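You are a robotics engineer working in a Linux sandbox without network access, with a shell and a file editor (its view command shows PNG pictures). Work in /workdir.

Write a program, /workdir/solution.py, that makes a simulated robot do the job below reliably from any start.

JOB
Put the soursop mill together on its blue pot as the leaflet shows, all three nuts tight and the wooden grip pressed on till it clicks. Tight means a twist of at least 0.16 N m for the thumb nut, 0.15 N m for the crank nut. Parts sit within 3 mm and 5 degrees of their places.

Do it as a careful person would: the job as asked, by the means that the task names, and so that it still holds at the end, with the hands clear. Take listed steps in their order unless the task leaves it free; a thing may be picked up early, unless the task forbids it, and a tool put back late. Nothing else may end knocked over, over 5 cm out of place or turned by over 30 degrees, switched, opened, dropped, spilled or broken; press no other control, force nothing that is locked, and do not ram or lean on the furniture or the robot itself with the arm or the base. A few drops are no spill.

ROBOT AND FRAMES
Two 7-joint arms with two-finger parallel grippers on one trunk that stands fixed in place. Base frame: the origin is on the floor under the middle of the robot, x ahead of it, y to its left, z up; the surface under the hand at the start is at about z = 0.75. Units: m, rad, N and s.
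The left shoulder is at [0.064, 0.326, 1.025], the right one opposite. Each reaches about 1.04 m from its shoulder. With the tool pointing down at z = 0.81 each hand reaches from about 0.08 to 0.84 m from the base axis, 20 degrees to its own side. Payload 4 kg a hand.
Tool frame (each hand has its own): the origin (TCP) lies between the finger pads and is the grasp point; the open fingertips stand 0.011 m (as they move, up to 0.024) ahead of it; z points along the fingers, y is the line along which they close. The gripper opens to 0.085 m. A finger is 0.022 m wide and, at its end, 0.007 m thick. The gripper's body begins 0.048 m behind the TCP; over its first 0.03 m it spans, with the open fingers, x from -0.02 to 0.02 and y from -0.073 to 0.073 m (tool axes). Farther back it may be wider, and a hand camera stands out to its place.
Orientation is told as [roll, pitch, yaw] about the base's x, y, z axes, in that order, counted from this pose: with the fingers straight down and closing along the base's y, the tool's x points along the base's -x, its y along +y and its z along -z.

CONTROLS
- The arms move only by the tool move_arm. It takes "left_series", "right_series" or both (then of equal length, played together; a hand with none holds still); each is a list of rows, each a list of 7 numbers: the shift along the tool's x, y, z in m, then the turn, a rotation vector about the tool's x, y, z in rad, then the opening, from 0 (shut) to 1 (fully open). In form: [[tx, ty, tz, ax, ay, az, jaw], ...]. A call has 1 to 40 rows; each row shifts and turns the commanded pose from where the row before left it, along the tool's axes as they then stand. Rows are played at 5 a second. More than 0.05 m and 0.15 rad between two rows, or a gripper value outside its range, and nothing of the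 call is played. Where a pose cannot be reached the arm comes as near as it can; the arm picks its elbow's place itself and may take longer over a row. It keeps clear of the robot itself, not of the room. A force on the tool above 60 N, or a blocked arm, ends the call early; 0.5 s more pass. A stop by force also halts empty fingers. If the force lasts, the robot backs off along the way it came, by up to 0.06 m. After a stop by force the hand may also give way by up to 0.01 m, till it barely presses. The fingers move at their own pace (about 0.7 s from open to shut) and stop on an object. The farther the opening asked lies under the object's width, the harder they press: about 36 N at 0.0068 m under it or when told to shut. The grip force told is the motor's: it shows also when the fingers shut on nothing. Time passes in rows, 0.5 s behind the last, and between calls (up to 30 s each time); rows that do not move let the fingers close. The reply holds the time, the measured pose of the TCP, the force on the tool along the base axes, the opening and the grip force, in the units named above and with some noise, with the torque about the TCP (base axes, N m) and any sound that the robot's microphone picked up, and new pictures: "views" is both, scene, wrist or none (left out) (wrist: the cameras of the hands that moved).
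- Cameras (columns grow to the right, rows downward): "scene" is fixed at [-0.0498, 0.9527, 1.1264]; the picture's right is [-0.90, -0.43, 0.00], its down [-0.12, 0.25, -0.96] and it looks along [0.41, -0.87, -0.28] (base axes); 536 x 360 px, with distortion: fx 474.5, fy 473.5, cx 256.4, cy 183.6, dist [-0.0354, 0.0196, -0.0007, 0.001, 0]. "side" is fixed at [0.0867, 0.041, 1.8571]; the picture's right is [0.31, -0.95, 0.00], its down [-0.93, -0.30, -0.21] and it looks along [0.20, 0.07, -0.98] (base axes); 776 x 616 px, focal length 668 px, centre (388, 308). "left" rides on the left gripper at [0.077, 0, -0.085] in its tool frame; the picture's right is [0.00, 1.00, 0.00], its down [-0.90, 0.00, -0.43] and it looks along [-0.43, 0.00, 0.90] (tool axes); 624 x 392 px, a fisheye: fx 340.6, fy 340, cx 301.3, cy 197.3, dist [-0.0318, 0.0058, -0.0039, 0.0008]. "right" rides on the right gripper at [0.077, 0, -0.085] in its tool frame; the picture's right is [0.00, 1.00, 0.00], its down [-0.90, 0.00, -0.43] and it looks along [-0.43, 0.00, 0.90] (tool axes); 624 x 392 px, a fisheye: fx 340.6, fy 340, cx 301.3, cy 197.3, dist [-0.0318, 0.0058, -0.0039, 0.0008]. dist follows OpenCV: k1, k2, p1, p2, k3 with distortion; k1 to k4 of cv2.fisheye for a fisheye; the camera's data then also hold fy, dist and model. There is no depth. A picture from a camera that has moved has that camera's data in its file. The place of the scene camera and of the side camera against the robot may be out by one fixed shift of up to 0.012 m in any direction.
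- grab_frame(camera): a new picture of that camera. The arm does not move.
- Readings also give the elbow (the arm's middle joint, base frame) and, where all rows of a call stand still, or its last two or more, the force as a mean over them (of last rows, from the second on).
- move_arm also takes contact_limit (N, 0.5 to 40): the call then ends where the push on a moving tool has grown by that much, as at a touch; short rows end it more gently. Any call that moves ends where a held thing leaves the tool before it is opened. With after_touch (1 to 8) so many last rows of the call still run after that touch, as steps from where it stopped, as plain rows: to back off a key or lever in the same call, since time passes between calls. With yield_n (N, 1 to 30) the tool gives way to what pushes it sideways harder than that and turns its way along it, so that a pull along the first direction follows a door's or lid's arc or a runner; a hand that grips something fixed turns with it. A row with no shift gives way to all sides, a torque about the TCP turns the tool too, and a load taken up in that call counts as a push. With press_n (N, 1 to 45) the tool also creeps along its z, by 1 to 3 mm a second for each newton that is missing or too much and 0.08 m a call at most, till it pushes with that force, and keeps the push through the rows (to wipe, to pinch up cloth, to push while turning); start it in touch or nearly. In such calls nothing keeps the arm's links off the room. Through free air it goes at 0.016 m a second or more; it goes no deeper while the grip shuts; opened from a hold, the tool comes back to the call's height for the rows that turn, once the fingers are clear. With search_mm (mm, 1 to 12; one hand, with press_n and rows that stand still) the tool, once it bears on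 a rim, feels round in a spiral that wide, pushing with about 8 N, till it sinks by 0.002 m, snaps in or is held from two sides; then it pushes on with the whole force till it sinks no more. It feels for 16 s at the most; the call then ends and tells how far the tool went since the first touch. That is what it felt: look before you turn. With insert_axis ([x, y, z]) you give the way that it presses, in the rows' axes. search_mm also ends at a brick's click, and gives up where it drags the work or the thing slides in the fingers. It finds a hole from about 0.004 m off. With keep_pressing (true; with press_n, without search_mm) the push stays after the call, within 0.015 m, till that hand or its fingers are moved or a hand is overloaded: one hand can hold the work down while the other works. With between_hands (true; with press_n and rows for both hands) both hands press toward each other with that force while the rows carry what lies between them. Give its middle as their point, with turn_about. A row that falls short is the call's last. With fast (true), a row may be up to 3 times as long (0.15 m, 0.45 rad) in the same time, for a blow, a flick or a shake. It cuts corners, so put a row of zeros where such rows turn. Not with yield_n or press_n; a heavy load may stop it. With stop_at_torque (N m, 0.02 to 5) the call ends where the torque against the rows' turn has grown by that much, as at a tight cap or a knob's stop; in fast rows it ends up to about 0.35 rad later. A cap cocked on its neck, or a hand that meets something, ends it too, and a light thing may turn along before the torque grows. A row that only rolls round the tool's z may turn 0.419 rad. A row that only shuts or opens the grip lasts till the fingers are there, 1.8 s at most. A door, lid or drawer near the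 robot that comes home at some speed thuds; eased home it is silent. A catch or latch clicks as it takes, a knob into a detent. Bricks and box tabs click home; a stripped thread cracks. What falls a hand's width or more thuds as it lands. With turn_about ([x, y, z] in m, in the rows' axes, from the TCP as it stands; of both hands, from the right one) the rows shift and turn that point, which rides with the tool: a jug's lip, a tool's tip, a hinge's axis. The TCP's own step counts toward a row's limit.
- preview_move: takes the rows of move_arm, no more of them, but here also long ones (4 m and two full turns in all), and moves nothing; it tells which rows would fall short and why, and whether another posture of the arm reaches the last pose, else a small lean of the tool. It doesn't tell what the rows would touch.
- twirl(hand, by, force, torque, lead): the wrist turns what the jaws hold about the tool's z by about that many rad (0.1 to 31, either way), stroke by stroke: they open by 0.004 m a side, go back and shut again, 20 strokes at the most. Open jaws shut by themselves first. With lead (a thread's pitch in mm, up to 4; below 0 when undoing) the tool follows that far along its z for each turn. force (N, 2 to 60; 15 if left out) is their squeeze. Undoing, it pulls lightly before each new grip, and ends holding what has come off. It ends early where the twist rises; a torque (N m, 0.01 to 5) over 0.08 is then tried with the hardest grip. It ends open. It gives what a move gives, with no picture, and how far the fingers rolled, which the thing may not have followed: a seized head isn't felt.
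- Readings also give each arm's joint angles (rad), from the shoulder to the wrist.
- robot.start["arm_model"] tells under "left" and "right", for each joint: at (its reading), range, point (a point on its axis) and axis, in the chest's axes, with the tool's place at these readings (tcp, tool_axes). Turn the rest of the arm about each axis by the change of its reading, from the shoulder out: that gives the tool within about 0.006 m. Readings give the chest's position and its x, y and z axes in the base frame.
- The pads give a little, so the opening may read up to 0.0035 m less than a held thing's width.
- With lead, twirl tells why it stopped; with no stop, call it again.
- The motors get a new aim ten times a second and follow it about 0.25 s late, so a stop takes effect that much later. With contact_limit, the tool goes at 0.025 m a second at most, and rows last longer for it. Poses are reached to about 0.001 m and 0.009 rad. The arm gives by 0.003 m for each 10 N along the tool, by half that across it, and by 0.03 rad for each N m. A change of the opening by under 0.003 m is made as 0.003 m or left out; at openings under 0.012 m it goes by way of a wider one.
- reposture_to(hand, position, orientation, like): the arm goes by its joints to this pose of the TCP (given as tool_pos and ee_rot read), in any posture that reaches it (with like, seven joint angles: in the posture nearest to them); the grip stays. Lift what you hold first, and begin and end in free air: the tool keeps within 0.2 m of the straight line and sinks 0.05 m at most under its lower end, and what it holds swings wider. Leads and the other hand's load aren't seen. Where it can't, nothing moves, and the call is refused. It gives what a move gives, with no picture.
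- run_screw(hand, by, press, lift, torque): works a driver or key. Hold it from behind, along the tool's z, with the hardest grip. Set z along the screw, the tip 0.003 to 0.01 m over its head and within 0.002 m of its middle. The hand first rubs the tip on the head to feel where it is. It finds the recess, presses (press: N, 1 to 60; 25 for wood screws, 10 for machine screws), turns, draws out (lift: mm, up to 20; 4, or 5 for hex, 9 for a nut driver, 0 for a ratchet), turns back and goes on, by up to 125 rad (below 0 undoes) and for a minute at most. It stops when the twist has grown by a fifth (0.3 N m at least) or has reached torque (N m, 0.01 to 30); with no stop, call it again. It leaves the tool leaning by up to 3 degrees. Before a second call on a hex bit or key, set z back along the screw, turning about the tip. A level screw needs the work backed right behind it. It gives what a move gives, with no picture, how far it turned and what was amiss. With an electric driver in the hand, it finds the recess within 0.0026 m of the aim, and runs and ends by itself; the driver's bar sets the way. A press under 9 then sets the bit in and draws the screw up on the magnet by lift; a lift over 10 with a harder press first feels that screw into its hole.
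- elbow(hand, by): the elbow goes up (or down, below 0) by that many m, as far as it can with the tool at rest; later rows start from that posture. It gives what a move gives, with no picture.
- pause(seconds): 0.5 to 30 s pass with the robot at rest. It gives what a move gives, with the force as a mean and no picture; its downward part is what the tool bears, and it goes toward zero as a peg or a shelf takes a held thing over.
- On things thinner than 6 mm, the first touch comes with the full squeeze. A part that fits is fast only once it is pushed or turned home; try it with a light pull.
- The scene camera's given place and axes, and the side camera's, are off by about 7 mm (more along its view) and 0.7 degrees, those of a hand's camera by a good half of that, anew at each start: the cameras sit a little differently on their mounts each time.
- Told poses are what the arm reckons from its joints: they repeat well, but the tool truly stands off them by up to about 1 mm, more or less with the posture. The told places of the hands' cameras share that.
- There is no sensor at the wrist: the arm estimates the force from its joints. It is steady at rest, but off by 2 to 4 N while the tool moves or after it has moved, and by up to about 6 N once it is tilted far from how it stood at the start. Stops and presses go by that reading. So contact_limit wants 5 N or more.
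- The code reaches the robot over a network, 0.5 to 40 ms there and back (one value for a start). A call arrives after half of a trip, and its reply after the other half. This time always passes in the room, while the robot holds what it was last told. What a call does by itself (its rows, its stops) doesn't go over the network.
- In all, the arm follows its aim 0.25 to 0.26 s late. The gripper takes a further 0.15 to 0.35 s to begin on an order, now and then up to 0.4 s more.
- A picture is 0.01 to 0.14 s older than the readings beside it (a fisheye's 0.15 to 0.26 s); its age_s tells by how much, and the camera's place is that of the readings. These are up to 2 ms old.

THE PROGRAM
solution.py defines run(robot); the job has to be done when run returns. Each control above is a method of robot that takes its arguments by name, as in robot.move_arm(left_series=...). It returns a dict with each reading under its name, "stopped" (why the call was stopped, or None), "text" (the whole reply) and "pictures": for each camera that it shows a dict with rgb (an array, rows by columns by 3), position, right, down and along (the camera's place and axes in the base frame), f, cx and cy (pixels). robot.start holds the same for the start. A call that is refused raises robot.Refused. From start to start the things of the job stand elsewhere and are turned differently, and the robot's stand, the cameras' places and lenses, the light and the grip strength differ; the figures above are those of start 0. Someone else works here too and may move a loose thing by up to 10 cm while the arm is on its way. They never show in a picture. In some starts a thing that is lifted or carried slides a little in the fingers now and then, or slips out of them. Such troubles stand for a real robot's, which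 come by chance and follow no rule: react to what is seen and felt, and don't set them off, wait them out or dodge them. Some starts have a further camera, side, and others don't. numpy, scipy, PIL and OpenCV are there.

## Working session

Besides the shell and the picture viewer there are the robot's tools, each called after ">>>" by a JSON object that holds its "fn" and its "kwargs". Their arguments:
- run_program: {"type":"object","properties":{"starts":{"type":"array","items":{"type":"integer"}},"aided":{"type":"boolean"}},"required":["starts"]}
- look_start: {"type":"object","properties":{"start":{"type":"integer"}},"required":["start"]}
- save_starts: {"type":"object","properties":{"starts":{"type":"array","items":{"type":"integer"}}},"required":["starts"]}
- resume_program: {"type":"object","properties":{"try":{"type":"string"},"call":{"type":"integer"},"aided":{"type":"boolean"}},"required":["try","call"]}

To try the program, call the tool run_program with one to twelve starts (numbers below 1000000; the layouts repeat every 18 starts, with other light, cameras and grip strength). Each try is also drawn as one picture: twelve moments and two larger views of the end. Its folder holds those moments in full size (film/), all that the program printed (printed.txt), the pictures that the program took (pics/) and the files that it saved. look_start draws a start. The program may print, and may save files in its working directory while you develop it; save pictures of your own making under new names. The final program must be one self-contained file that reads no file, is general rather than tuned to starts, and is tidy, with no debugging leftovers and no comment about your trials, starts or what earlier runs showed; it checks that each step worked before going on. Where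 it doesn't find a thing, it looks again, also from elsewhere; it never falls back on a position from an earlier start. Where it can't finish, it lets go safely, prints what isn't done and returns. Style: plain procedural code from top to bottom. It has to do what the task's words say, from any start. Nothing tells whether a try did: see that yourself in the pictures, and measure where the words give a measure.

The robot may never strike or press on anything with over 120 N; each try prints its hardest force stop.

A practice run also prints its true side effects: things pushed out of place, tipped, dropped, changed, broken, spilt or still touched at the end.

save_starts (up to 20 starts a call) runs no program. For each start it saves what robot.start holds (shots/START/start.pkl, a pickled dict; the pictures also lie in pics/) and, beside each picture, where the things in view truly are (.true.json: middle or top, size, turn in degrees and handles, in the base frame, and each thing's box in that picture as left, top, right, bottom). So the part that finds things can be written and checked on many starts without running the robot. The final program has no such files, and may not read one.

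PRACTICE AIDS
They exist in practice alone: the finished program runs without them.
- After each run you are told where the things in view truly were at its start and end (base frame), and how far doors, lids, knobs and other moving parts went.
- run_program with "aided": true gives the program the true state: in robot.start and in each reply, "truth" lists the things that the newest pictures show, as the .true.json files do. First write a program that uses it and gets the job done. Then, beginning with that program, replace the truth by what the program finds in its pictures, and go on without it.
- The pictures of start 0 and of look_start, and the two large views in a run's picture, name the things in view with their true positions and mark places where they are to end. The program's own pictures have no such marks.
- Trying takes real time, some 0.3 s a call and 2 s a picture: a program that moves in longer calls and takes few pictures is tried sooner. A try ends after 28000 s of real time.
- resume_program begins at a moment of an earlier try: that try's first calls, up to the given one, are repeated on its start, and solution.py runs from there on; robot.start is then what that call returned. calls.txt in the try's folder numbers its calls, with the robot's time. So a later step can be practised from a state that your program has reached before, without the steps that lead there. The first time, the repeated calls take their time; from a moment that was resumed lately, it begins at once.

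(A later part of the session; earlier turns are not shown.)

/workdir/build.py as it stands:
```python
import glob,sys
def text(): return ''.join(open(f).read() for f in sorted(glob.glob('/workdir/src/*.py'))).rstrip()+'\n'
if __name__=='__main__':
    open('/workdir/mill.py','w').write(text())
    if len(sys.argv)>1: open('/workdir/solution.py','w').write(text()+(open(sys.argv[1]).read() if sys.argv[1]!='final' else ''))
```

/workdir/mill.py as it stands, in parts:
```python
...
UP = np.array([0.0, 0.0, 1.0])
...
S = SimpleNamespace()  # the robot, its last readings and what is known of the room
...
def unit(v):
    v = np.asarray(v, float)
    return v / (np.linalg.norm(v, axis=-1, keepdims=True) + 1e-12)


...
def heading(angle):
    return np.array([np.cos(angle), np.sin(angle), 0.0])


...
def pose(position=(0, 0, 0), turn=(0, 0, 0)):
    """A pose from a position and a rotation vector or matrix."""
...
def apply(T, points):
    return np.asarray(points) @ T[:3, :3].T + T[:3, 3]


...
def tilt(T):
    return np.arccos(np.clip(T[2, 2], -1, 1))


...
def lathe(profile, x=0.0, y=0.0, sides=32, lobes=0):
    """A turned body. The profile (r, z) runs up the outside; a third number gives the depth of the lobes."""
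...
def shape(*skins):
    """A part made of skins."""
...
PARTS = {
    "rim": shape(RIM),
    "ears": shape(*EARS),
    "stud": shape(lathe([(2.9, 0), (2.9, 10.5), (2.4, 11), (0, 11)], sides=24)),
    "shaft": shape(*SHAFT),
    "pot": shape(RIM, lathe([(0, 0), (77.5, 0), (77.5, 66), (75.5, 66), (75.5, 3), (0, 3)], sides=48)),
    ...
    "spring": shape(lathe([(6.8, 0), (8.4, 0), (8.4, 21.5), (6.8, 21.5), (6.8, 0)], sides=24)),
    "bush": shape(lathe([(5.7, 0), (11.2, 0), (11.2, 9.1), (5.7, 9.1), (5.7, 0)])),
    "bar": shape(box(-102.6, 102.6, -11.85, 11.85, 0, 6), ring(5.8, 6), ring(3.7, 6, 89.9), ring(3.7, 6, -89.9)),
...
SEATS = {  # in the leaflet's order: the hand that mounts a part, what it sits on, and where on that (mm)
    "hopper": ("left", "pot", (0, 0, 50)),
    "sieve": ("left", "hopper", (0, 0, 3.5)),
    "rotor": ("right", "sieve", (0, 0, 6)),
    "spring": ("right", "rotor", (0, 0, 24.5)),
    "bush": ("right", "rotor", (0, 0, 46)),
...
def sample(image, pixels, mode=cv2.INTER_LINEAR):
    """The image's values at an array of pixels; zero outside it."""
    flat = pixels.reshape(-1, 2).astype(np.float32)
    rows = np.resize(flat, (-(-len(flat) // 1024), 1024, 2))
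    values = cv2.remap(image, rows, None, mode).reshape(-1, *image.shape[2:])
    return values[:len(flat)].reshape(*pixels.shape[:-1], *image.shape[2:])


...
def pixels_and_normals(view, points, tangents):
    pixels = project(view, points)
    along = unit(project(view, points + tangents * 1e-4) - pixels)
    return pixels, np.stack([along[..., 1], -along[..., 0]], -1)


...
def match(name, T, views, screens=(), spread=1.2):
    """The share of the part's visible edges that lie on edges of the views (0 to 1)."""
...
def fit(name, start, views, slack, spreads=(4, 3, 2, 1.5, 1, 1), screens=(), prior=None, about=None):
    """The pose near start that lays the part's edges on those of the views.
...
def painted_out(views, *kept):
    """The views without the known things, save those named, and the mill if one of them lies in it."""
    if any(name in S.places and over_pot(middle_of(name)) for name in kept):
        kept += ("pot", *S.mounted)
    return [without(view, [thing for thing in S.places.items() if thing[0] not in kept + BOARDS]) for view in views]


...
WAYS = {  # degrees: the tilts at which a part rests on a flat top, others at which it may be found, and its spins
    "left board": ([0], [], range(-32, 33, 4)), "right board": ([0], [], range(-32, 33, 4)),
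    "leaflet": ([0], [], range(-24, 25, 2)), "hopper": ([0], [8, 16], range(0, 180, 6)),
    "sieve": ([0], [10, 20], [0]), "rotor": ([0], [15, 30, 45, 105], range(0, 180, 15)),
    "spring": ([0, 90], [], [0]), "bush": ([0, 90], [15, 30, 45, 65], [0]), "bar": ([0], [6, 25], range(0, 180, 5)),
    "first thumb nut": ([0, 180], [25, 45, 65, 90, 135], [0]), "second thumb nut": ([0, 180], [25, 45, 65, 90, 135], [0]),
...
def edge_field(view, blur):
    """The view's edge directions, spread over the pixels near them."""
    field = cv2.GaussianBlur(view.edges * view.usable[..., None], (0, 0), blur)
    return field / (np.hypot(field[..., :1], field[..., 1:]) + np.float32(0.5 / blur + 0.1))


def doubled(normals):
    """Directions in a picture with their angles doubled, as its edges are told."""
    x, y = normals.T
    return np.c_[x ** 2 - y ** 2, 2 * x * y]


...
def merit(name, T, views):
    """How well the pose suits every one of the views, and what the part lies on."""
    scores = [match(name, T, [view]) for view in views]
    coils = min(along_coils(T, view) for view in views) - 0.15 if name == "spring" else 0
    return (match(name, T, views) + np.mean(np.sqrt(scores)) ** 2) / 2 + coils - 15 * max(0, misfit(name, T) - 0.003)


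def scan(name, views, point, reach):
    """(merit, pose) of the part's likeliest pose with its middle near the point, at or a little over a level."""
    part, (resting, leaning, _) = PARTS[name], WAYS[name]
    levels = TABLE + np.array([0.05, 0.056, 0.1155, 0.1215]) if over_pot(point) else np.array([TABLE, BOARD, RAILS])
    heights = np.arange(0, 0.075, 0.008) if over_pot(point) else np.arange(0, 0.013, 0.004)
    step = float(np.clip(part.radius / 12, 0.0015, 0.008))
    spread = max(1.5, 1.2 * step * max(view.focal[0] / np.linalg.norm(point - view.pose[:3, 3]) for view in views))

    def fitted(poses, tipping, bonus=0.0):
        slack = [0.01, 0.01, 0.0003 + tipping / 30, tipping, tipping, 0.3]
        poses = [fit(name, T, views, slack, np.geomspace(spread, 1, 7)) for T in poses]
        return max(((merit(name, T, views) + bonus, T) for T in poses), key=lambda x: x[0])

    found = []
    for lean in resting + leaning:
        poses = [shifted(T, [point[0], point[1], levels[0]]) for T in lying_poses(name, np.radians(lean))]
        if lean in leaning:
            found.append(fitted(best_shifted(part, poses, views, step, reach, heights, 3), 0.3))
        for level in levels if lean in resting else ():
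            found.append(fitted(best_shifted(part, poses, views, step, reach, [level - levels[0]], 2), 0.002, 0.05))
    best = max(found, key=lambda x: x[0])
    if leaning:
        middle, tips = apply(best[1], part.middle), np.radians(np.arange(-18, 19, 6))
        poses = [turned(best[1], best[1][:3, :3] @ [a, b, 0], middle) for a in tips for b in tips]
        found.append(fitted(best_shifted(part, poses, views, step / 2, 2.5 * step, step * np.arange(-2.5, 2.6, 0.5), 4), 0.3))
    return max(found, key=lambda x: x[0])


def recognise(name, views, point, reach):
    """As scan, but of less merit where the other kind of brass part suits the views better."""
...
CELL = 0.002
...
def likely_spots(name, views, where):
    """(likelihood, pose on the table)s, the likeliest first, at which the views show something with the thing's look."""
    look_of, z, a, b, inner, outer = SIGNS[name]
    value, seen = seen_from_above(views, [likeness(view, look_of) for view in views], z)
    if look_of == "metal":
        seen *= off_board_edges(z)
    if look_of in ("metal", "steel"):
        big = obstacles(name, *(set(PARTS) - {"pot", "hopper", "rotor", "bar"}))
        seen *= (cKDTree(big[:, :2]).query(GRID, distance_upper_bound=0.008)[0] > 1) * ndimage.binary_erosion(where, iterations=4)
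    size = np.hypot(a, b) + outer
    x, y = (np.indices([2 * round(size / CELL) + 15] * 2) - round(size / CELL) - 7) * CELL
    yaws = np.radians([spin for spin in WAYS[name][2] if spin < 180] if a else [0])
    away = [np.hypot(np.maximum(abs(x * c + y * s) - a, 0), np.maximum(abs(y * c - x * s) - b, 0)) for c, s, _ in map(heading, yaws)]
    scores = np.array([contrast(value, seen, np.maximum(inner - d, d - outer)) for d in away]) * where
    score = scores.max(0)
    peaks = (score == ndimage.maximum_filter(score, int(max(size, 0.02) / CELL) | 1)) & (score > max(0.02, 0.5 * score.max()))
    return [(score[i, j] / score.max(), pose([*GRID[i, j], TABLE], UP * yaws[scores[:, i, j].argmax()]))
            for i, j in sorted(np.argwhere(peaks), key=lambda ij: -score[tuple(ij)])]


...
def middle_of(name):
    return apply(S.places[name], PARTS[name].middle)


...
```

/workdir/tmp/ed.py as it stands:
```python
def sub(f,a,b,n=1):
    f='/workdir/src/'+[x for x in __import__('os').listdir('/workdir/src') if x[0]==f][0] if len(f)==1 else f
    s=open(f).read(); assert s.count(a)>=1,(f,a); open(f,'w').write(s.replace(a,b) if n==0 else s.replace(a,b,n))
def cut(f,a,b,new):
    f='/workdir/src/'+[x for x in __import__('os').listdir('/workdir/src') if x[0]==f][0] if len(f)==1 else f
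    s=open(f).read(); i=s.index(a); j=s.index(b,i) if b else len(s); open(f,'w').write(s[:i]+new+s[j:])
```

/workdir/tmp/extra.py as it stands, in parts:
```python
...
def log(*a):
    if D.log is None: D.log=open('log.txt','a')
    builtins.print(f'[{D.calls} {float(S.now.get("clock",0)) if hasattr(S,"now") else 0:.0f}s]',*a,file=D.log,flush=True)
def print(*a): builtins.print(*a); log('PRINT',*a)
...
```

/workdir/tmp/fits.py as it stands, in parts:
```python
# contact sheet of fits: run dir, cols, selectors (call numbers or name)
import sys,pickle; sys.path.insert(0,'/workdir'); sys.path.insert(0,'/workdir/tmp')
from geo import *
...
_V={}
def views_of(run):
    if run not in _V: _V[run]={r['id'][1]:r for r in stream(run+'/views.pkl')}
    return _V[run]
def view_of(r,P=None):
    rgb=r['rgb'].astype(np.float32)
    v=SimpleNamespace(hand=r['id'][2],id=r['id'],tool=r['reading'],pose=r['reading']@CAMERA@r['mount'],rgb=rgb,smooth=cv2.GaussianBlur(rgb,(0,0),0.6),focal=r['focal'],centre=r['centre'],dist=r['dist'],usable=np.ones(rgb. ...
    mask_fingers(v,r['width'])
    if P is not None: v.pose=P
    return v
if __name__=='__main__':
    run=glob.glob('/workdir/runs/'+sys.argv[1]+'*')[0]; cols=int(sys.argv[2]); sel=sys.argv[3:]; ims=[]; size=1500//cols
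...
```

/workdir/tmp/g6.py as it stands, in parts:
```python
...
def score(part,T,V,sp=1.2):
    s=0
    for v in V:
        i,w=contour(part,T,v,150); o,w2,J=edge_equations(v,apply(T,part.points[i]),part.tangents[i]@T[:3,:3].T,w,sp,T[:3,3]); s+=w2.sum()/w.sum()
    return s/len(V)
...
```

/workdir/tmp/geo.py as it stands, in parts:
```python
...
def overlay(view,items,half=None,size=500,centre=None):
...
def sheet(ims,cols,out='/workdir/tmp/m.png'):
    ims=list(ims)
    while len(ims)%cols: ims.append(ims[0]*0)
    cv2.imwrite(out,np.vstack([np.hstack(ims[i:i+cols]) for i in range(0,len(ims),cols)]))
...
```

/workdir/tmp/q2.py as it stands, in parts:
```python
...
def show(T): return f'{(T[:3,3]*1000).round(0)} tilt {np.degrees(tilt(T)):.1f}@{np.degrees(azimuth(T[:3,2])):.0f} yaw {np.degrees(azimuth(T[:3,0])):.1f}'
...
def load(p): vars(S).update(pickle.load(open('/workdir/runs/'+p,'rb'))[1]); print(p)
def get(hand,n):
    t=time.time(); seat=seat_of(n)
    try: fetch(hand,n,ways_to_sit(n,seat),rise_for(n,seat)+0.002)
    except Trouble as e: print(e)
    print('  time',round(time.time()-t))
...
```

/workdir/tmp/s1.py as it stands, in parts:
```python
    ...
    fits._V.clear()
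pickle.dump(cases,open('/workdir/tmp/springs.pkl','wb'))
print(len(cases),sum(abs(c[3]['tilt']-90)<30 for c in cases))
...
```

```bash
cd /workdir && sed -n 1,36p src/b_shape.py && cat > tmp/s2.py <<'EOF'
import sys,re; sys.path.insert(0,'/workdir/tmp')
from fits import *
import mill
from mill import *
cases=pickle.load(open('/workdir/tmp/springs.pkl','rb'))
def prep(c):
    run,ids,rs,t,l=c
    S.places=dict(rs[0]['places']); S.mounted=list(rs[0]['mounted'])
    return painted_out([view_of(r) for r in rs],'spring'),middle_of('spring'),t
def coil_parts(T,view,k=3):
    cloud=PARTS['spring'].cloud; points=apply(T,cloud)
    pixels,n=pixels_and_normals(view,points,unit(np.cross(T[:3,2],points-T[:3,3])))
    a=(sample(edge_field(view,1.0),pixels)*doubled(n)).sum(1)
    part=np.minimum((cloud[:,2]/0.0215*k).astype(int),k-1)
    return np.array([a[part==i].mean() for i in range(k)])
if __name__=='__main__':
  for c in cases:
    V,p,t=prep(c)
    lying=abs(t['tilt']-90)<30
    if not lying and cases.index(c)%6: continue
    m,T=recognise('spring',V,p,0.012)
    e=np.linalg.norm(apply(T,PARTS['spring'].middle)-t['centre'])*1000
    if e>50: continue
    R=pose(turn=heading(np.radians(t['yaw']))*np.pi/2) if lying else np.eye(4)
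    Tt=pose(t['centre'])@R@pose(-PARTS['spring'].middle)
    Tt=fit('spring',Tt,V,[0.001,0.001,0.0003,0.002,0.002,0.1],(1.5,1,1))
    print(c[0],c[1][0],f'm {m:.2f} e {e:.1f} tilt {np.degrees(tilt(T)):.0f} match {match("spring",T,V):.2f}',np.array([coil_parts(T,v) for v in V]).round(2).tolist(),f'\n     true {merit("spring",Tt,V)+0.05:.2f} match {match("spring",Tt,V):.2f}',np.array([coil_parts(Tt,v) for v in V]).round(2).tolist())
EOF
python3 tmp/s2.py 2>&1 | sed 's/0\.\([0-9][0-9]\)[0-9]*/.\1/g'
```

```text
# ---------------------------------------------------------------- shapes, given in mm

def loft(rings, closed=True):
    """A skin over a stack of rings: its triangles, and points on its edges with the normals beside them."""
    v = np.array(rings, float) * MM
    if closed:
        v = np.concatenate([v, v[:, :1]], 1)
    a, b, c, d = v[:-1, :-1], v[:-1, 1:], v[1:, 1:], v[1:, :-1]
    normal = unit(np.cross(c - a, d - b))
    across = np.concatenate([-normal[:1], normal, -normal[-1:]], 0)
    along = np.concatenate([normal[:, -1:], normal, normal[:, :1]] if closed
                           else [-normal[:, :1], normal, -normal[:, -1:]], 1)
    last = -1 if closed else None
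    start, end, n1, n2 = (np.vstack([x.reshape(-1, 3) for x in pair]) for pair in (
        (v[:, :-1], v[:-1, :last]), (v[:, 1:], v[1:, :last]),
        (across[:-1], along[:, :-1][:, :last]), (across[1:], along[:, 1:][:, :last])))
    length = np.linalg.norm(end - start, axis=1)
    count = np.ceil(length / (0.0012 + 0.012 * np.ptp(v[..., 0])) - 1e-3).astype(int)
    edge = np.repeat(np.arange(len(count)), count)
    share = (np.arange(len(edge)) - np.repeat(np.cumsum(count) - count, count) + 0.5) / count[edge]
    triangles = np.concatenate([np.stack([a, b, c], 2), np.stack([a, c, d], 2)]).reshape(-1, 3, 3)
    return dict(triangles=triangles, points=start[edge] + (end - start)[edge] * share[:, None],
                tangents=unit(end - start)[edge], n1=n1[edge], n2=n2[edge], weights=length[edge] / count[edge])


def lathe(profile, x=0.0, y=0.0, sides=32, lobes=0):
    """A turned body. The profile (r, z) runs up the outside; a third number gives the depth of the lobes."""
    a = np.arange(sides) * 2 * np.pi / sides
    rings = []
    for r, z, *depth in profile:
        radius = r - sum(depth) * (1 - np.cos(lobes * a)) / 2
        rings.append(np.c_[x + radius * np.cos(a), y + radius * np.sin(a), np.full(sides, z)])
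    return loft(rings)


def prism(outline, low, high):
038_start54 71 m .52 e 0.4 tilt 0 match .43 [[.12, .08, .35], [.24, .28, .44], [.29, .33, 0.4]] 
     true .52 match .43 [[.12, .09, .35], [.23, .28, .45], [.29, .34, .38]]
038_start69 106 m .30 e 3.3 tilt 0 match .33 [[.12, .13, .17], [.06, .02, .09], [.15, .07, .18]] 
     true .42 match .30 [[.21, 0.2, .27], [.32, 0.4, .32], [.21, .23, .23]]
038_start69 456 m .50 e 0.9 tilt 90 match .38 [[.29, 0.2, .21], [.36, .32, .36], [.21, .21, .32]] 
     true .50 match .36 [[.29, .24, .21], [.35, .32, .35], [.21, .22, .31]]
038_start69 531 m .47 e 0.9 tilt 90 match .35 [[.29, .29, .24], [.24, .19, .19], [.27, .22, .24]] 
     true .45 match .32 [[.24, .26, .22], [.19, .23, .27], [.25, 0.2, .25]]
038_start80 275 m .58 e 0.4 tilt 0 match .42 [[.13, .27, .37], [.18, .28, .39], [.19, .26, .43]] 
     true .58 match .42 [[.16, .25, .37], [.19, .27, .39], [.18, .27, .43]]
039_start78 111 m .42 e 10.0 tilt 90 match .38 [[.31, .26, .15], [.24, .14, .09], [.32, .22, .21]] 
     true .44 match .30 [[.35, .34, .28], [0.2, .24, .31], [.28, .34, .31]]
039_start78 181 m .49 e 0.9 tilt 90 match .34 [[.31, .24, .28], [.25, .23, .16], [0.3, 0.2, .29]] 
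     true .46 match .34 [[.24, .19, .31], [.18, .22, .29], [.26, 0.2, .28]]
039_start82 107 m .36 e 10.4 tilt 90 match .30 [[.23, .21, .15], [.37, .22, .11], [.21, .18, .08]] 
     true .37 match .26 [[.24, .24, .21], [0.3, .34, .27], [.19, .18, .26]]
039_start82 139 m .43 e 1.2 tilt 90 match .31 [[.17, .24, .25], [.25, .23, .23], [.25, .23, .23]] 
     true .29 match .21 [[.15, .18, 0.2], [.23, .26, .24], [.21, .19, .22]]
039_start83 275 m .63 e 1.0 tilt 0 match .45 [[.19, 0.2, .41], [.16, .27, .41], [.14, .27, .41]] 
     true .60 match .42 [[.19, .22, .42], [.16, .26, .41], [.15, .27, .41]]
039_start87 358 m .44 e 0.7 tilt 90 match .33 [[.25, .24, .26], [.24, .26, .15], [.23, .16, .21]] 
     true .43 match .33 [[.24, .23, .25], [.26, .28, .17], [.24, .16, 0.2]]
039_start88 277 m .52 e 0.2 tilt 0 match .39 [[.18, .27, .31], [.17, .25, .34], [.13, .21, .38]] 
     true .53 match .38 [[.18, .27, .33], [.19, .24, .33], [.13, .22, .38]]
040_start74 314 m .62 e 0.7 tilt 0 match .47 [[.12, .22, .42], [.14, .22, 0.4], [0.2, .25, .39]] 
     true .64 match .47 [[.12, .27, .44], [.13, .23, .41], [.21, .26, .39]]
040_start78 110 m .40 e 9.9 tilt 90 match .35 [[.32, .24, .17], [.25, .13, .07], [.27, .25, .21]] 
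     true .46 match .32 [[.36, .36, .27], [.19, .25, 0.3], [0.3, .28, .33]]
040_start78 642 m .48 e 0.5 tilt 90 match .33 [[.28, .28, .27], [.27, .23, .16], [.27, .21, .26]] 
     true .49 match .35 [[.25, .25, .24], [.21, .24, .31], [.24, .22, .28]]
040_start83 343 m .65 e 1.1 tilt 0 match .48 [[.17, 0.2, .42], [.22, .23, .41], [.19, 0.3, .44]] 
     true .61 match .44 [[.17, .19, .43], [0.2, .24, .41], [.17, 0.3, .42]]
040_start87 358 m .46 e 0.9 tilt 90 match .31 [[.22, .33, .21], [.26, .24, .21], [.29, .34, .31]] 
     true .45 match .30 [[.21, .35, .22], [.26, .25, .23], [.27, .31, .28]]
040_start89 71 m .64 e 0.6 tilt 0 match .49 [[.27, .35, .46], [.28, .21, .32], [.26, 0.2, .38]] 
     true .62 match .46 [[.32, .36, .46], [.26, .18, .33], [.26, .24, .37]]
```

```bash
cd /workdir && cat > tmp/s3.py <<'EOF'
import sys; sys.path.insert(0,'/workdir/tmp')
from s2 import *
import time
_bs=mill.best_shifted; _ac=mill.along_coils
def coils(n,w): return shape(*(lathe([(6.8,z),(8.4,z),(8.4,z+w),(6.8,z+w),(6.8,z)],sides=24) for z in np.linspace(0,21.5-w,n)))
def variant(model,both,weight):
    def bs(part,poses,*a):
        if part is not PARTS['spring'] or model is None: return _bs(part,poses,*a)
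        return _bs(model,poses,*a)+(_bs(part,poses,*a) if both else [])
    mill.best_shifted=bs
    mill.along_coils=(lambda T,v:0.22+weight*(_ac(T,v)-0.22))
C=[(c,)+prep(c) for i,c in enumerate(cases) if abs(c[3]['tilt']-90)<30 or i%4==0]
C=[x for x in C if np.linalg.norm(x[2]-x[3]['centre'])<0.03]
print([ (x[0][0][-2:],x[3]['tilt']) for x in C])
for label,args in [('old',(None,0,1)),('c5',(coils(5,2.1),0,1)),('c5both',(coils(5,2.1),1,1)),('c5both2',(coils(5,2.1),1,2)),('c6',(coils(6,1.8),0,1)),('c6both2',(coils(6,1.8),1,2))]:
    variant(*args); out=[]; t0=time.time()
    for c,V,p,t in C:
        S.places=dict(c[2][0]['places']); S.mounted=list(c[2][0]['mounted'])
        m,T=recognise('spring',V,p,0.012)
        out.append(f"{np.linalg.norm(apply(T,PARTS['spring'].middle)-t['centre'])*1000:.1f}{'!'*(abs(abs(np.degrees(tilt(T))-90)-abs(t['tilt']-90))>20)}/{m*100:.0f}")
    print(label,' '.join(out),round(time.time()-t0))
EOF
python3 tmp/s3.py
```

```text
[('54', 0), ('69', 90), ('69', 90), ('69', 90), ('70', 0), ('80', 0), ('77', 0), ('78', 90), ('78', 90), ('79', 0), ('82', 90), ('82', 90), ('83', 0), ('87', 90), ('98', 0), ('74', 0), ('78', 90), ('78', 90), ('79', 0), ('87', 90), ('89', 0)]Traceback (most recent call last):
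  File "/workdir/tmp/s3.py", line 20, in <module>
    out.append(f"{np.linalg.norm(apply(T,PARTS['spring'].middle)-t['centre'])*1000:.1f}{'!'*(abs(abs(np.degrees(tilt(T))-90)-abs(t['tilt']-90))>20)}/{m*100:.0f}")
                                                                                        ~~~^^~~~~~~~~~~~~~~~~~~~~~~~~~~~~~~~~~~~~~~~~~~~~~~~~~~~~~~
TypeError: can't multiply sequence by non-int of type 'numpy.bool'
```

```bash
cd /workdir && sed -i "s/{'!'\*(abs/{'!'*int(abs/" tmp/s3.py && python3 tmp/s3.py
```

```text
[('54', 0), ('69', 90), ('69', 90), ('69', 90), ('70', 0), ('80', 0), ('77', 0), ('78', 90), ('78', 90), ('79', 0), ('82', 90), ('82', 90), ('83', 0), ('87', 90), ('98', 0), ('74', 0), ('78', 90), ('78', 90), ('79', 0), ('87', 90), ('89', 0)]
old 0.4/52 3.3!/30 0.9/50 0.9/47 0.3/36 0.4/58 0.0/59 10.0/42 0.9/49 2.1/56 10.4/36 1.2/43 1.0/63 0.7/44 0.3/56 0.7/62 9.9/40 0.5/48 2.2/54 0.9/46 0.6/64 13
c5 0.4/52 1.5/45 1.0/50 0.9/47 0.3/36 0.4/58 0.0/59 0.6/43 1.0/49 2.1/56 1.5/51 1.2/43 1.0/63 0.7/44 0.3/56 0.7/62 0.5/46 0.5/48 2.2/53 0.9/46 0.5/63 13
c5both 0.4/52 1.5/45 1.0/50 0.9/47 0.3/36 0.4/58 0.0/59 0.6/43 0.9/49 2.1/56 1.5/51 1.2/43 1.0/63 0.7/44 0.3/56 0.7/62 0.5/46 0.5/48 2.2/54 0.9/46 0.6/64 25
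c5both2 0.4/49 1.5/46 1.0/52 1.0/48 0.3/29 0.4/62 0.0/61 0.6/44 0.9/51 2.1/56 1.5/49 1.2/43 1.0/68 0.7/44 0.3/62 0.7/66 0.5/49 0.5/51 2.2/52 0.9/48 0.6/69 25
c6 0.3/52 1.6/47 0.9/50 0.9/47 0.5/35 0.4/58 0.0/59 0.6/43 1.0/45 2.1/56 1.6/44 2.5/35 0.9/62 0.7/44 0.3/56 0.5/64 0.5/46 0.8/46 2.2/53 1.9/37 0.5/63 14
c6both2 0.3/49 1.6/48 0.9/52 0.9/47 0.3/29 0.4/62 0.0/61 0.6/44 0.9/51 2.1/56 1.6/43 1.2/43 1.0/68 0.7/44 0.3/62 0.5/69 0.5/49 0.5/50 2.2/52 0.9/48 0.6/69 26
```

```bash
cd /workdir && cat > tmp/e1.py <<'EOF'
from ed import *
sub('c','''    "bush": shape(''','''    "coils": shape(*(lathe([(6.8, z), (8.4, z), (8.4, z + 2.1), (6.8, z + 2.1), (6.8, z)], sides=24)
                     for z in np.linspace(0, 19.4, 5))),
    "bush": shape(''')
sub('h','''    part, (resting, leaning, _) = PARTS[name], WAYS[name]
    levels''','''    part, (resting, leaning, _) = PARTS["coils" if name == "spring" else name], WAYS[name]
    levels''')
EOF
PYTHONPATH=tmp python3 tmp/e1.py && python3 build.py; for s in 78 72 74 66; do echo == $s; sed -n '/DEV DROP bar/,$p' runs/040_start$s/log.txt | grep "PRINT\|take \|recognise bar\|set_down\|stock\|onseat" | sed "s/'first thumb.*//" | cut -c1-190 | head -14; done
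```

```text
== 78
[874 1422s] PRINT Trouble: DEV DROP bar.
[886 1439s] onseat bar score 0.28 off [-0.2 -0.4 -5.8] tilt 0.4 yaw 78.4 seat [530.2  99.8 865.1] tilt 0.0@0 yaw 78.4 TRUE-ME [20.1 30.6  6.7] tilt 0 yaw 113.0
[920 1479s] stock [891, 894, 897, 900, 903, 908, 911, 914, 917, 920] {'bar': [526, 710, 749, 52], 
[931 1507s]   recognise bar [925, 928, 931] 0.35 [541.  705.2 756.3] tilt 67.0@90 yaw 0.0 TRUE-ME [   9.  -578.   111.5] tilt 0 yaw 113.0
[931 1507s] PRINT Trouble: there is no way to take the bar.
[944 1531s] onseat bar score 0.26 off [-0.2 -0.4 -5.5] tilt 0.5 yaw 78.3 seat [530.2 100.  865.3] tilt 0.0@0 yaw 78.3 TRUE-ME [20.  30.4  6.2] tilt 0 yaw 113.0
[955 1553s]   recognise bar [949, 952, 955] 0.40 [556.4 705.4 757.5] tilt 64.3@90 yaw 0.1 TRUE-ME [  -6.3 -578.1  110.2] tilt 0 yaw 113.0
[955 1553s] PRINT Trouble: there is no way to take the bar.
[968 1578s] onseat bar score 0.27 off [-0.2 -0.6 -5.5] tilt 0.6 yaw 78.4 seat [530.2 100.  865.3] tilt 0.0@0 yaw 78.3 TRUE-ME [20.  30.6  6.2] tilt 0 yaw 113.0
[979 1597s]   recognise bar [973, 976, 979] 0.39 [573.1 719.7 757.3] tilt 68.6@-90 yaw 0.0 TRUE-ME [ -23.1 -586.8  110.6] tilt 0 yaw 113.0
[979 1597s] PRINT Trouble: there is no way to take the bar.
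[992 1620s] onseat bar score 0.26 off [-0.2 -0.3 -5.8] tilt 0.4 yaw 78.3 seat [530.2  99.8 865.3] tilt 0.0@0 yaw 78.3 TRUE-ME [20.1 30.6  6.5] tilt 0 yaw 113.0
[1003 1638s]   recognise bar [997, 1000, 1003] 0.39 [588.6 720.  757.6] tilt 66.0@-90 yaw 0.1 TRUE-ME [ -38.6 -587.2  110.2] tilt 0 yaw 113.0
[1003 1638s] PRINT Trouble: there is no way to take the bar.
== 72
[460 764s] PRINT Trouble: DEV DROP bar.
[472 782s] onseat bar score 0.23 off [-0.3 -0.3 -5.4] tilt 0.7 yaw 76.8 seat [479.7 113.8 865.5] tilt 0.0@0 yaw 76.7 TRUE-ME [-35.4  -0.5  11.9] tilt 6 yaw -120.0
[506 822s] stock [477, 480, 483, 486, 489, 494, 497, 500, 503, 506] {'bar': [514, 717, 753, 0], 
[517 847s]   recognise bar [511, 514, 517] 0.40 [528.7 720.1 757.5] tilt 63.9@-90 yaw 0.1 TRUE-ME [ -84.7 -604.4  116.2] tilt 6 yaw -120.0
[517 847s] PRINT Trouble: there is no way to take the bar.
[530 870s] onseat bar score 0.24 off [-0.3 -0.2 -5.5] tilt 0.8 yaw 76.8 seat [479.8 113.8 865.5] tilt 0.0@0 yaw 76.7 TRUE-ME [-35.5  -0.5  11.9] tilt 6 yaw -120.0
[541 892s]   recognise bar [535, 538, 541] 0.42 [540.4 720.5 757.6] tilt 64.7@-90 yaw -0.1 TRUE-ME [ -96.4 -604.7  116.1] tilt 6 yaw -120.0
[541 892s] PRINT Trouble: there is no way to take the bar.
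[554 916s] onseat bar score 0.24 off [-0.4 -0.5 -5.5] tilt 0.8 yaw 76.9 seat [479.9 113.8 865.5] tilt 0.0@0 yaw 76.8 TRUE-ME [-35.4  -0.3  11.9] tilt 6 yaw -120.0
[565 937s]   recognise bar [559, 562, 565] 0.42 [555.2 720.5 757.6] tilt 64.4@-90 yaw -0.1 TRUE-ME [-111.1 -604.8  116.1] tilt 6 yaw -120.0
[565 937s] PRINT Trouble: there is no way to take the bar.
[578 960s] onseat bar score 0.24 off [-0.4 -0.2 -5.6] tilt 0.8 yaw 76.8 seat [479.7 113.9 865.5] tilt 0.0@0 yaw 76.8 TRUE-ME [-35.3  -0.6  12.1] tilt 6 yaw -120.0
[589 979s]   recognise bar [583, 586, 589] 0.42 [570.6 720.3 757.7] tilt 64.6@-90 yaw -0.0 TRUE-ME [-126.6 -604.6  116. ] tilt 6 yaw -120.0
[589 979s] PRINT Trouble: there is no way to take the bar.
== 74
[445 753s] PRINT Trouble: DEV DROP bar.
[457 768s] onseat bar score 0.22 off [ 0.5  0.3 -5.2] tilt 1.1 yaw 74.9 seat [588.3  35.2 865.4] tilt 0.0@0 yaw 74.9 TRUE-ME [  8.3 -50.5  -3.2] tilt 19 yaw -59.0
[491 808s] stock [462, 465, 468, 471, 474, 479, 482, 485, 488, 491] {'bar': [766, 668, 753, 0], 
[502 840s]   recognise bar [496, 499, 502] 0.34 [773.8 654.1 755.7] tilt 56.0@90 yaw -0.2 TRUE-ME [-176.8 -671.6  102.6] tilt 19 yaw -59.0
[502 840s] PRINT Trouble: there is no way to take the bar.
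[515 866s] onseat bar score 0.21 off [ 0.5  0.3 -5.5] tilt 1.0 yaw 74.8 seat [588.1  34.8 865.3] tilt 0.0@0 yaw 74.9 TRUE-ME [  8.4 -50.1  -2.8] tilt 19 yaw -59.0
[526 885s]   recognise bar [520, 523, 526] 0.40 [790.1 672.  749.7] tilt 0.0@19 yaw 0.2 TRUE-ME [-193.1 -687.   107.3] tilt 19 yaw -59.0
[526 885s] PRINT Trouble: there is no way to take the bar.
[539 911s] onseat bar score 0.21 off [ 0.5  0.2 -5.4] tilt 1.1 yaw 74.8 seat [588.   35.  865.4] tilt 0.0@0 yaw 74.9 TRUE-ME [  8.5 -50.2  -3. ] tilt 19 yaw -59.0
[550 931s]   recognise bar [544, 547, 550] 0.55 [811.6 666.5 760.8] tilt 85.6@-90 yaw 0.1 TRUE-ME [-214.6 -678.5   98.9] tilt 19 yaw -59.0
[550 931s] PRINT Trouble: there is no way to take the bar.
[563 954s] onseat bar score 0.21 off [ 0.6  0.3 -5.4] tilt 1.2 yaw 74.9 seat [588.2  35.1 865.4] tilt 0.0@0 yaw 74.9 TRUE-ME [  8.3 -50.4  -3. ] tilt 19 yaw -59.0
[574 974s]   recognise bar [568, 571, 574] 0.49 [827.9 666.3 760.6] tilt 88.6@-90 yaw 0.2 TRUE-ME [-230.9 -678.3   99.3] tilt 19 yaw -59.0
[574 974s] PRINT Trouble: there is no way to take the bar.
== 66
[411 689s] PRINT Trouble: DEV DROP bar.
[423 706s] onseat bar score 0.25 off [-0.1 -0.2 -5.5] tilt 0.7 yaw 63.5 seat [397.7  46.3 865.7] tilt 0.0@0 yaw 63.7 TRUE-ME [14.4  9.9  5.7] tilt 0 yaw 133.0
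[457 746s] stock [428, 431, 434, 437, 440, 445, 448, 451, 454, 457] {'bar': [566, 666, 753, 0], 
[468 783s]   recognise bar [462, 465, 468] 0.35 [567.6 670.  757.1] tilt 64.8@-90 yaw 0.3 TRUE-ME [-155.6 -611.3  110.6] tilt 0 yaw 133.0
[468 783s] PRINT Trouble: there is no way to take the bar.
[481 805s] onseat bar score 0.24 off [-0.  -0.4 -5.3] tilt 1.3 yaw 63.6 seat [397.8  46.3 865.8] tilt 0.0@0 yaw 63.7 TRUE-ME [14.2 10.1  5.5] tilt 0 yaw 133.0
[492 823s]   recognise bar [486, 489, 492] 0.42 [583.3 655.3 757.6] tilt 66.5@90 yaw 0.0 TRUE-ME [-171.3 -602.1  110.2] tilt 0 yaw 133.0
[492 823s] PRINT Trouble: there is no way to take the bar.
[505 846s] onseat bar score 0.24 off [-0.2 -0.2 -5.6] tilt 0.7 yaw 63.5 seat [398.   46.5 865.8] tilt 0.0@0 yaw 63.8 TRUE-ME [14.2  9.7  5.7] tilt 0 yaw 133.0
[516 865s]   recognise bar [510, 513, 516] 0.40 [598.6 655.1 756.6] tilt 64.5@90 yaw -0.0 TRUE-ME [-186.6 -601.8  111.1] tilt 0 yaw 133.0
[516 865s] PRINT Trouble: there is no way to take the bar.
[529 888s] onseat bar score 0.25 off [-0.  -0.4 -5.3] tilt 0.7 yaw 63.6 seat [398.1  46.6 865.8] tilt 0.0@0 yaw 63.8 TRUE-ME [14.   9.8  5.6] tilt 0 yaw 133.0
[540 907s]   recognise bar [534, 537, 540] 0.40 [611.  669.2 757.5] tilt 65.2@-90 yaw 0.1 TRUE-ME [-199.  -610.4  110.2] tilt 0 yaw 133.0
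[540 907s] PRINT Trouble: there is no way to take the bar.
```

```bash
cd /workdir && cat > tmp/b1.py <<'EOF'
import sys,re; sys.path.insert(0,'/workdir/tmp')
from fits import *
import fits,mill
from mill import *
_c=mill.contrast; top=[]
def con(*a):
    r=_c(*a); top.append((r*S.table).max()); return r
mill.contrast=con
for s in (78,72,74,66,83,87):
    run=f'/workdir/runs/040_start{s}'; V=views_of(run)
    vars(S).update(pickle.load(open(run+'/cp_end.pkl','rb'))[1])
    for l in [l for l in open(run+'/log.txt') if '] stock' in l][:7]:
        ids=eval(re.search(r'stock (\[.*?\])',l).group(1)); rs=[V[i] for i in ids]
        if 'bar' in rs[-1]['mounted']: continue
        if ids[0]>40: S.places=dict(rs[-1]['places'])
        else: S.places={k:v for k,v in S.places.items() if k not in SEATS}
        S.places.pop('bar',0)
        for r in rs: r['mount']=S.mount[r['id'][2]]
        top.clear(); sp=likely_spots('bar',painted_out([view_of(r) for r in rs]),S.table)
        print(s,ids[0],f'wall {S.wall:.3f} left {S.wall+1.238:.3f} top {max(top):.2f}',[(round(a,2),(T[:2,3]*1000).round().tolist()) for a,T in sp[:3]])
    fits._V.clear()
EOF
python3 tmp/b1.py; grep -h "recognise bar" runs/03[89]*/log.txt | awk '{print $8}' | sort -n | head -8 | xargs
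```

```text
78 5 wall -0.536 left 0.702 top 0.63 [(np.float32(1.0), [364.0, -240.0])]
78 244 wall -0.536 left 0.702 top 0.62 [(np.float32(1.0), [364.0, -240.0])]
78 466 wall -0.536 left 0.702 top 0.62 [(np.float32(1.0), [364.0, -240.0])]
78 763 wall -0.536 left 0.702 top 0.62 [(np.float32(1.0), [364.0, -240.0])]
78 891 wall -0.536 left 0.702 top 0.10 [(np.float32(1.0), [480.0, 188.0]), (np.float32(0.83), [496.0, 698.0])]
78 1078 wall -0.536 left 0.702 top 0.11 [(np.float32(1.0), [480.0, 188.0]), (np.float32(0.75), [498.0, 698.0])]
72 5 wall -0.536 left 0.702 top 0.77 [(np.float32(1.0), [306.0, -208.0])]
72 95 wall -0.536 left 0.702 top 0.77 [(np.float32(1.0), [306.0, -206.0])]
72 477 wall -0.536 left 0.702 top 0.08 [(np.float32(1.0), [426.0, 64.0]), (np.float32(0.53), [484.0, 698.0])]
74 5 wall -0.586 left 0.652 top 0.61 [(np.float32(1.0), [416.0, -262.0])]
74 462 wall -0.586 left 0.652 top 0.17 [(np.float32(1.0), [632.0, -46.0]), (np.float32(0.94), [800.0, 650.0]), (np.float32(0.7), [690.0, 650.0])]
66 5 wall -0.586 left 0.652 top 0.78 [(np.float32(1.0), [318.0, -252.0])]
66 428 wall -0.586 left 0.652 top 0.12 [(np.float32(1.0), [596.0, 650.0]), (np.float32(0.81), [374.0, 38.0]), (np.float32(0.77), [324.0, 116.0])]
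66 591 wall -0.586 left 0.652 top 0.12 [(np.float32(1.0), [592.0, 650.0]), (np.float32(0.8), [374.0, 38.0]), (np.float32(0.74), [324.0, 116.0])]
66 658 wall -0.586 left 0.652 top 0.12 [(np.float32(1.0), [592.0, 650.0]), (np.float32(0.82), [374.0, 38.0]), (np.float32(0.78), [324.0, 118.0])]
83 5 wall -0.586 left 0.652 top 0.60 [(np.float32(1.0), [400.0, -278.0])]
83 202 wall -0.586 left 0.652 top 0.56 [(np.float32(1.0), [400.0, -276.0])]
87 5 wall -0.684 left 0.554 top 0.74 [(np.float32(1.0), [342.0, -396.0])]
87 294 wall -0.684 left 0.554 top 0.74 [(np.float32(1.0), [342.0, -396.0])]
0.22 0.22 0.23 0.23 0.23 0.24 0.24 0.43
```

```bash
cd /workdir && cat > tmp/e1.py <<'EOF'
from ed import *
sub('h','''    score = scores.max(0)
    peaks = (score == ndimage.maximum_filter(score, int(max(size, 0.02) / CELL) | 1)) & (score > max(0.02, 0.5 * score.max()))
''','''    score = scores.max(0)
    least = max(0.25 if name == "bar" else 0.02, 0.5 * score.max())
    peaks = (score == ndimage.maximum_filter(score, int(max(size, 0.02) / CELL) | 1)) & (score > least)
''')
EOF
PYTHONPATH=tmp python3 tmp/e1.py && python3 build.py; cat > tmp/q9.py <<'EOF'
import sys; sys.path.insert(0,'/workdir/tmp')
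from fits import *
exec(open('/workdir/tmp/q2.py').read().split("load('038")[0])
ims=[]
for s,c0 in ((78,874),(72,460),(74,445),(66,411)):
    run=f'/workdir/runs/040_start{s}'
    cp=sorted((int(f.split('cp_')[1].split('_')[0]),f) for f in glob.glob(run+'/cp_*_bar.pkl'))
    c,f=[x for x in cp if x[0]>=c0][0]; load(f.split('runs/')[1])
    R=[r for k,r in views_of(run).items() if c<k<c+16][:3]; V=[view_of(r) for r in R]
    print([r['id'][1] for r in R],[(x['centre'],x['tilt'],x['yaw']) for x in R[0]['truth'] if x['name']=='bridge bar'])
    S.places['bar']=pose(apply(S.places['pot'],UP*0.1155)); t=time.time()
    m,T=recognise('bar',painted_out(V,'bar'),middle_of('bar'),0.05); print(round(m,2),show(T),time.time()-t)
    S.places['bar']=T; get('right','bar'); print(S.held['right'] and S.held['right'].pose[:3,3])
    ims+=[overlay(v,[(PARTS['bar'],T)],size=420) for v in V]
sheet(ims,3)
EOF
python3 tmp/q9.py
```

```text
040_start78/cp_876_bar.pkl
[880, 883, 886] [([0.55, 0.13, 0.869], 0, 113.0)]
0.7 [550. 130. 866.] tilt 0.0@102 yaw 112.5 4.471948623657227
  take right bar 0
  time 0
[0.025 0.    0.025]
040_start72/cp_462_bar.pkl
[466, 469, 472] [([0.444, 0.113, 0.875], 6, -120.0)]
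0.64 [445. 113. 872.] tilt 6.8@-142 yaw 60.2 4.452549695968628
  take right bar 15
  time 0
[-0.001 -0.     0.025]
040_start74/cp_447_bar.pkl
[451, 454, 457] [([0.597, -0.015, 0.86], 19, -59.0)]
0.64 [598. -16. 857.] tilt 19.5@106 yaw 121.2 4.771506071090698
  take right bar 15
  down [524. 328. 761.] tilt 0.0@-14 yaw 90.3
  take left bar 0
  down [524. 328. 761.] tilt 0.0@121 yaw -179.7
  take left bar 0
  down [524. 328. 761.] tilt 0.0@53 yaw -179.7
  take left bar 0
  down [524. 328. 761.] tilt 0.0@109 yaw -179.7
  take left bar 0
  down [524. 328. 761.] tilt 0.0@48 yaw -179.7
the bar could not be taken upright
  time 1
None
040_start66/cp_413_bar.pkl
[417, 420, 423] [([0.412, 0.056, 0.869], 0, 133.0)]
0.62 [412.  56. 866.] tilt 0.0@119 yaw 132.4 4.89313268661499
  take right bar 0
  time 0
[-0.045  0.     0.025]
```

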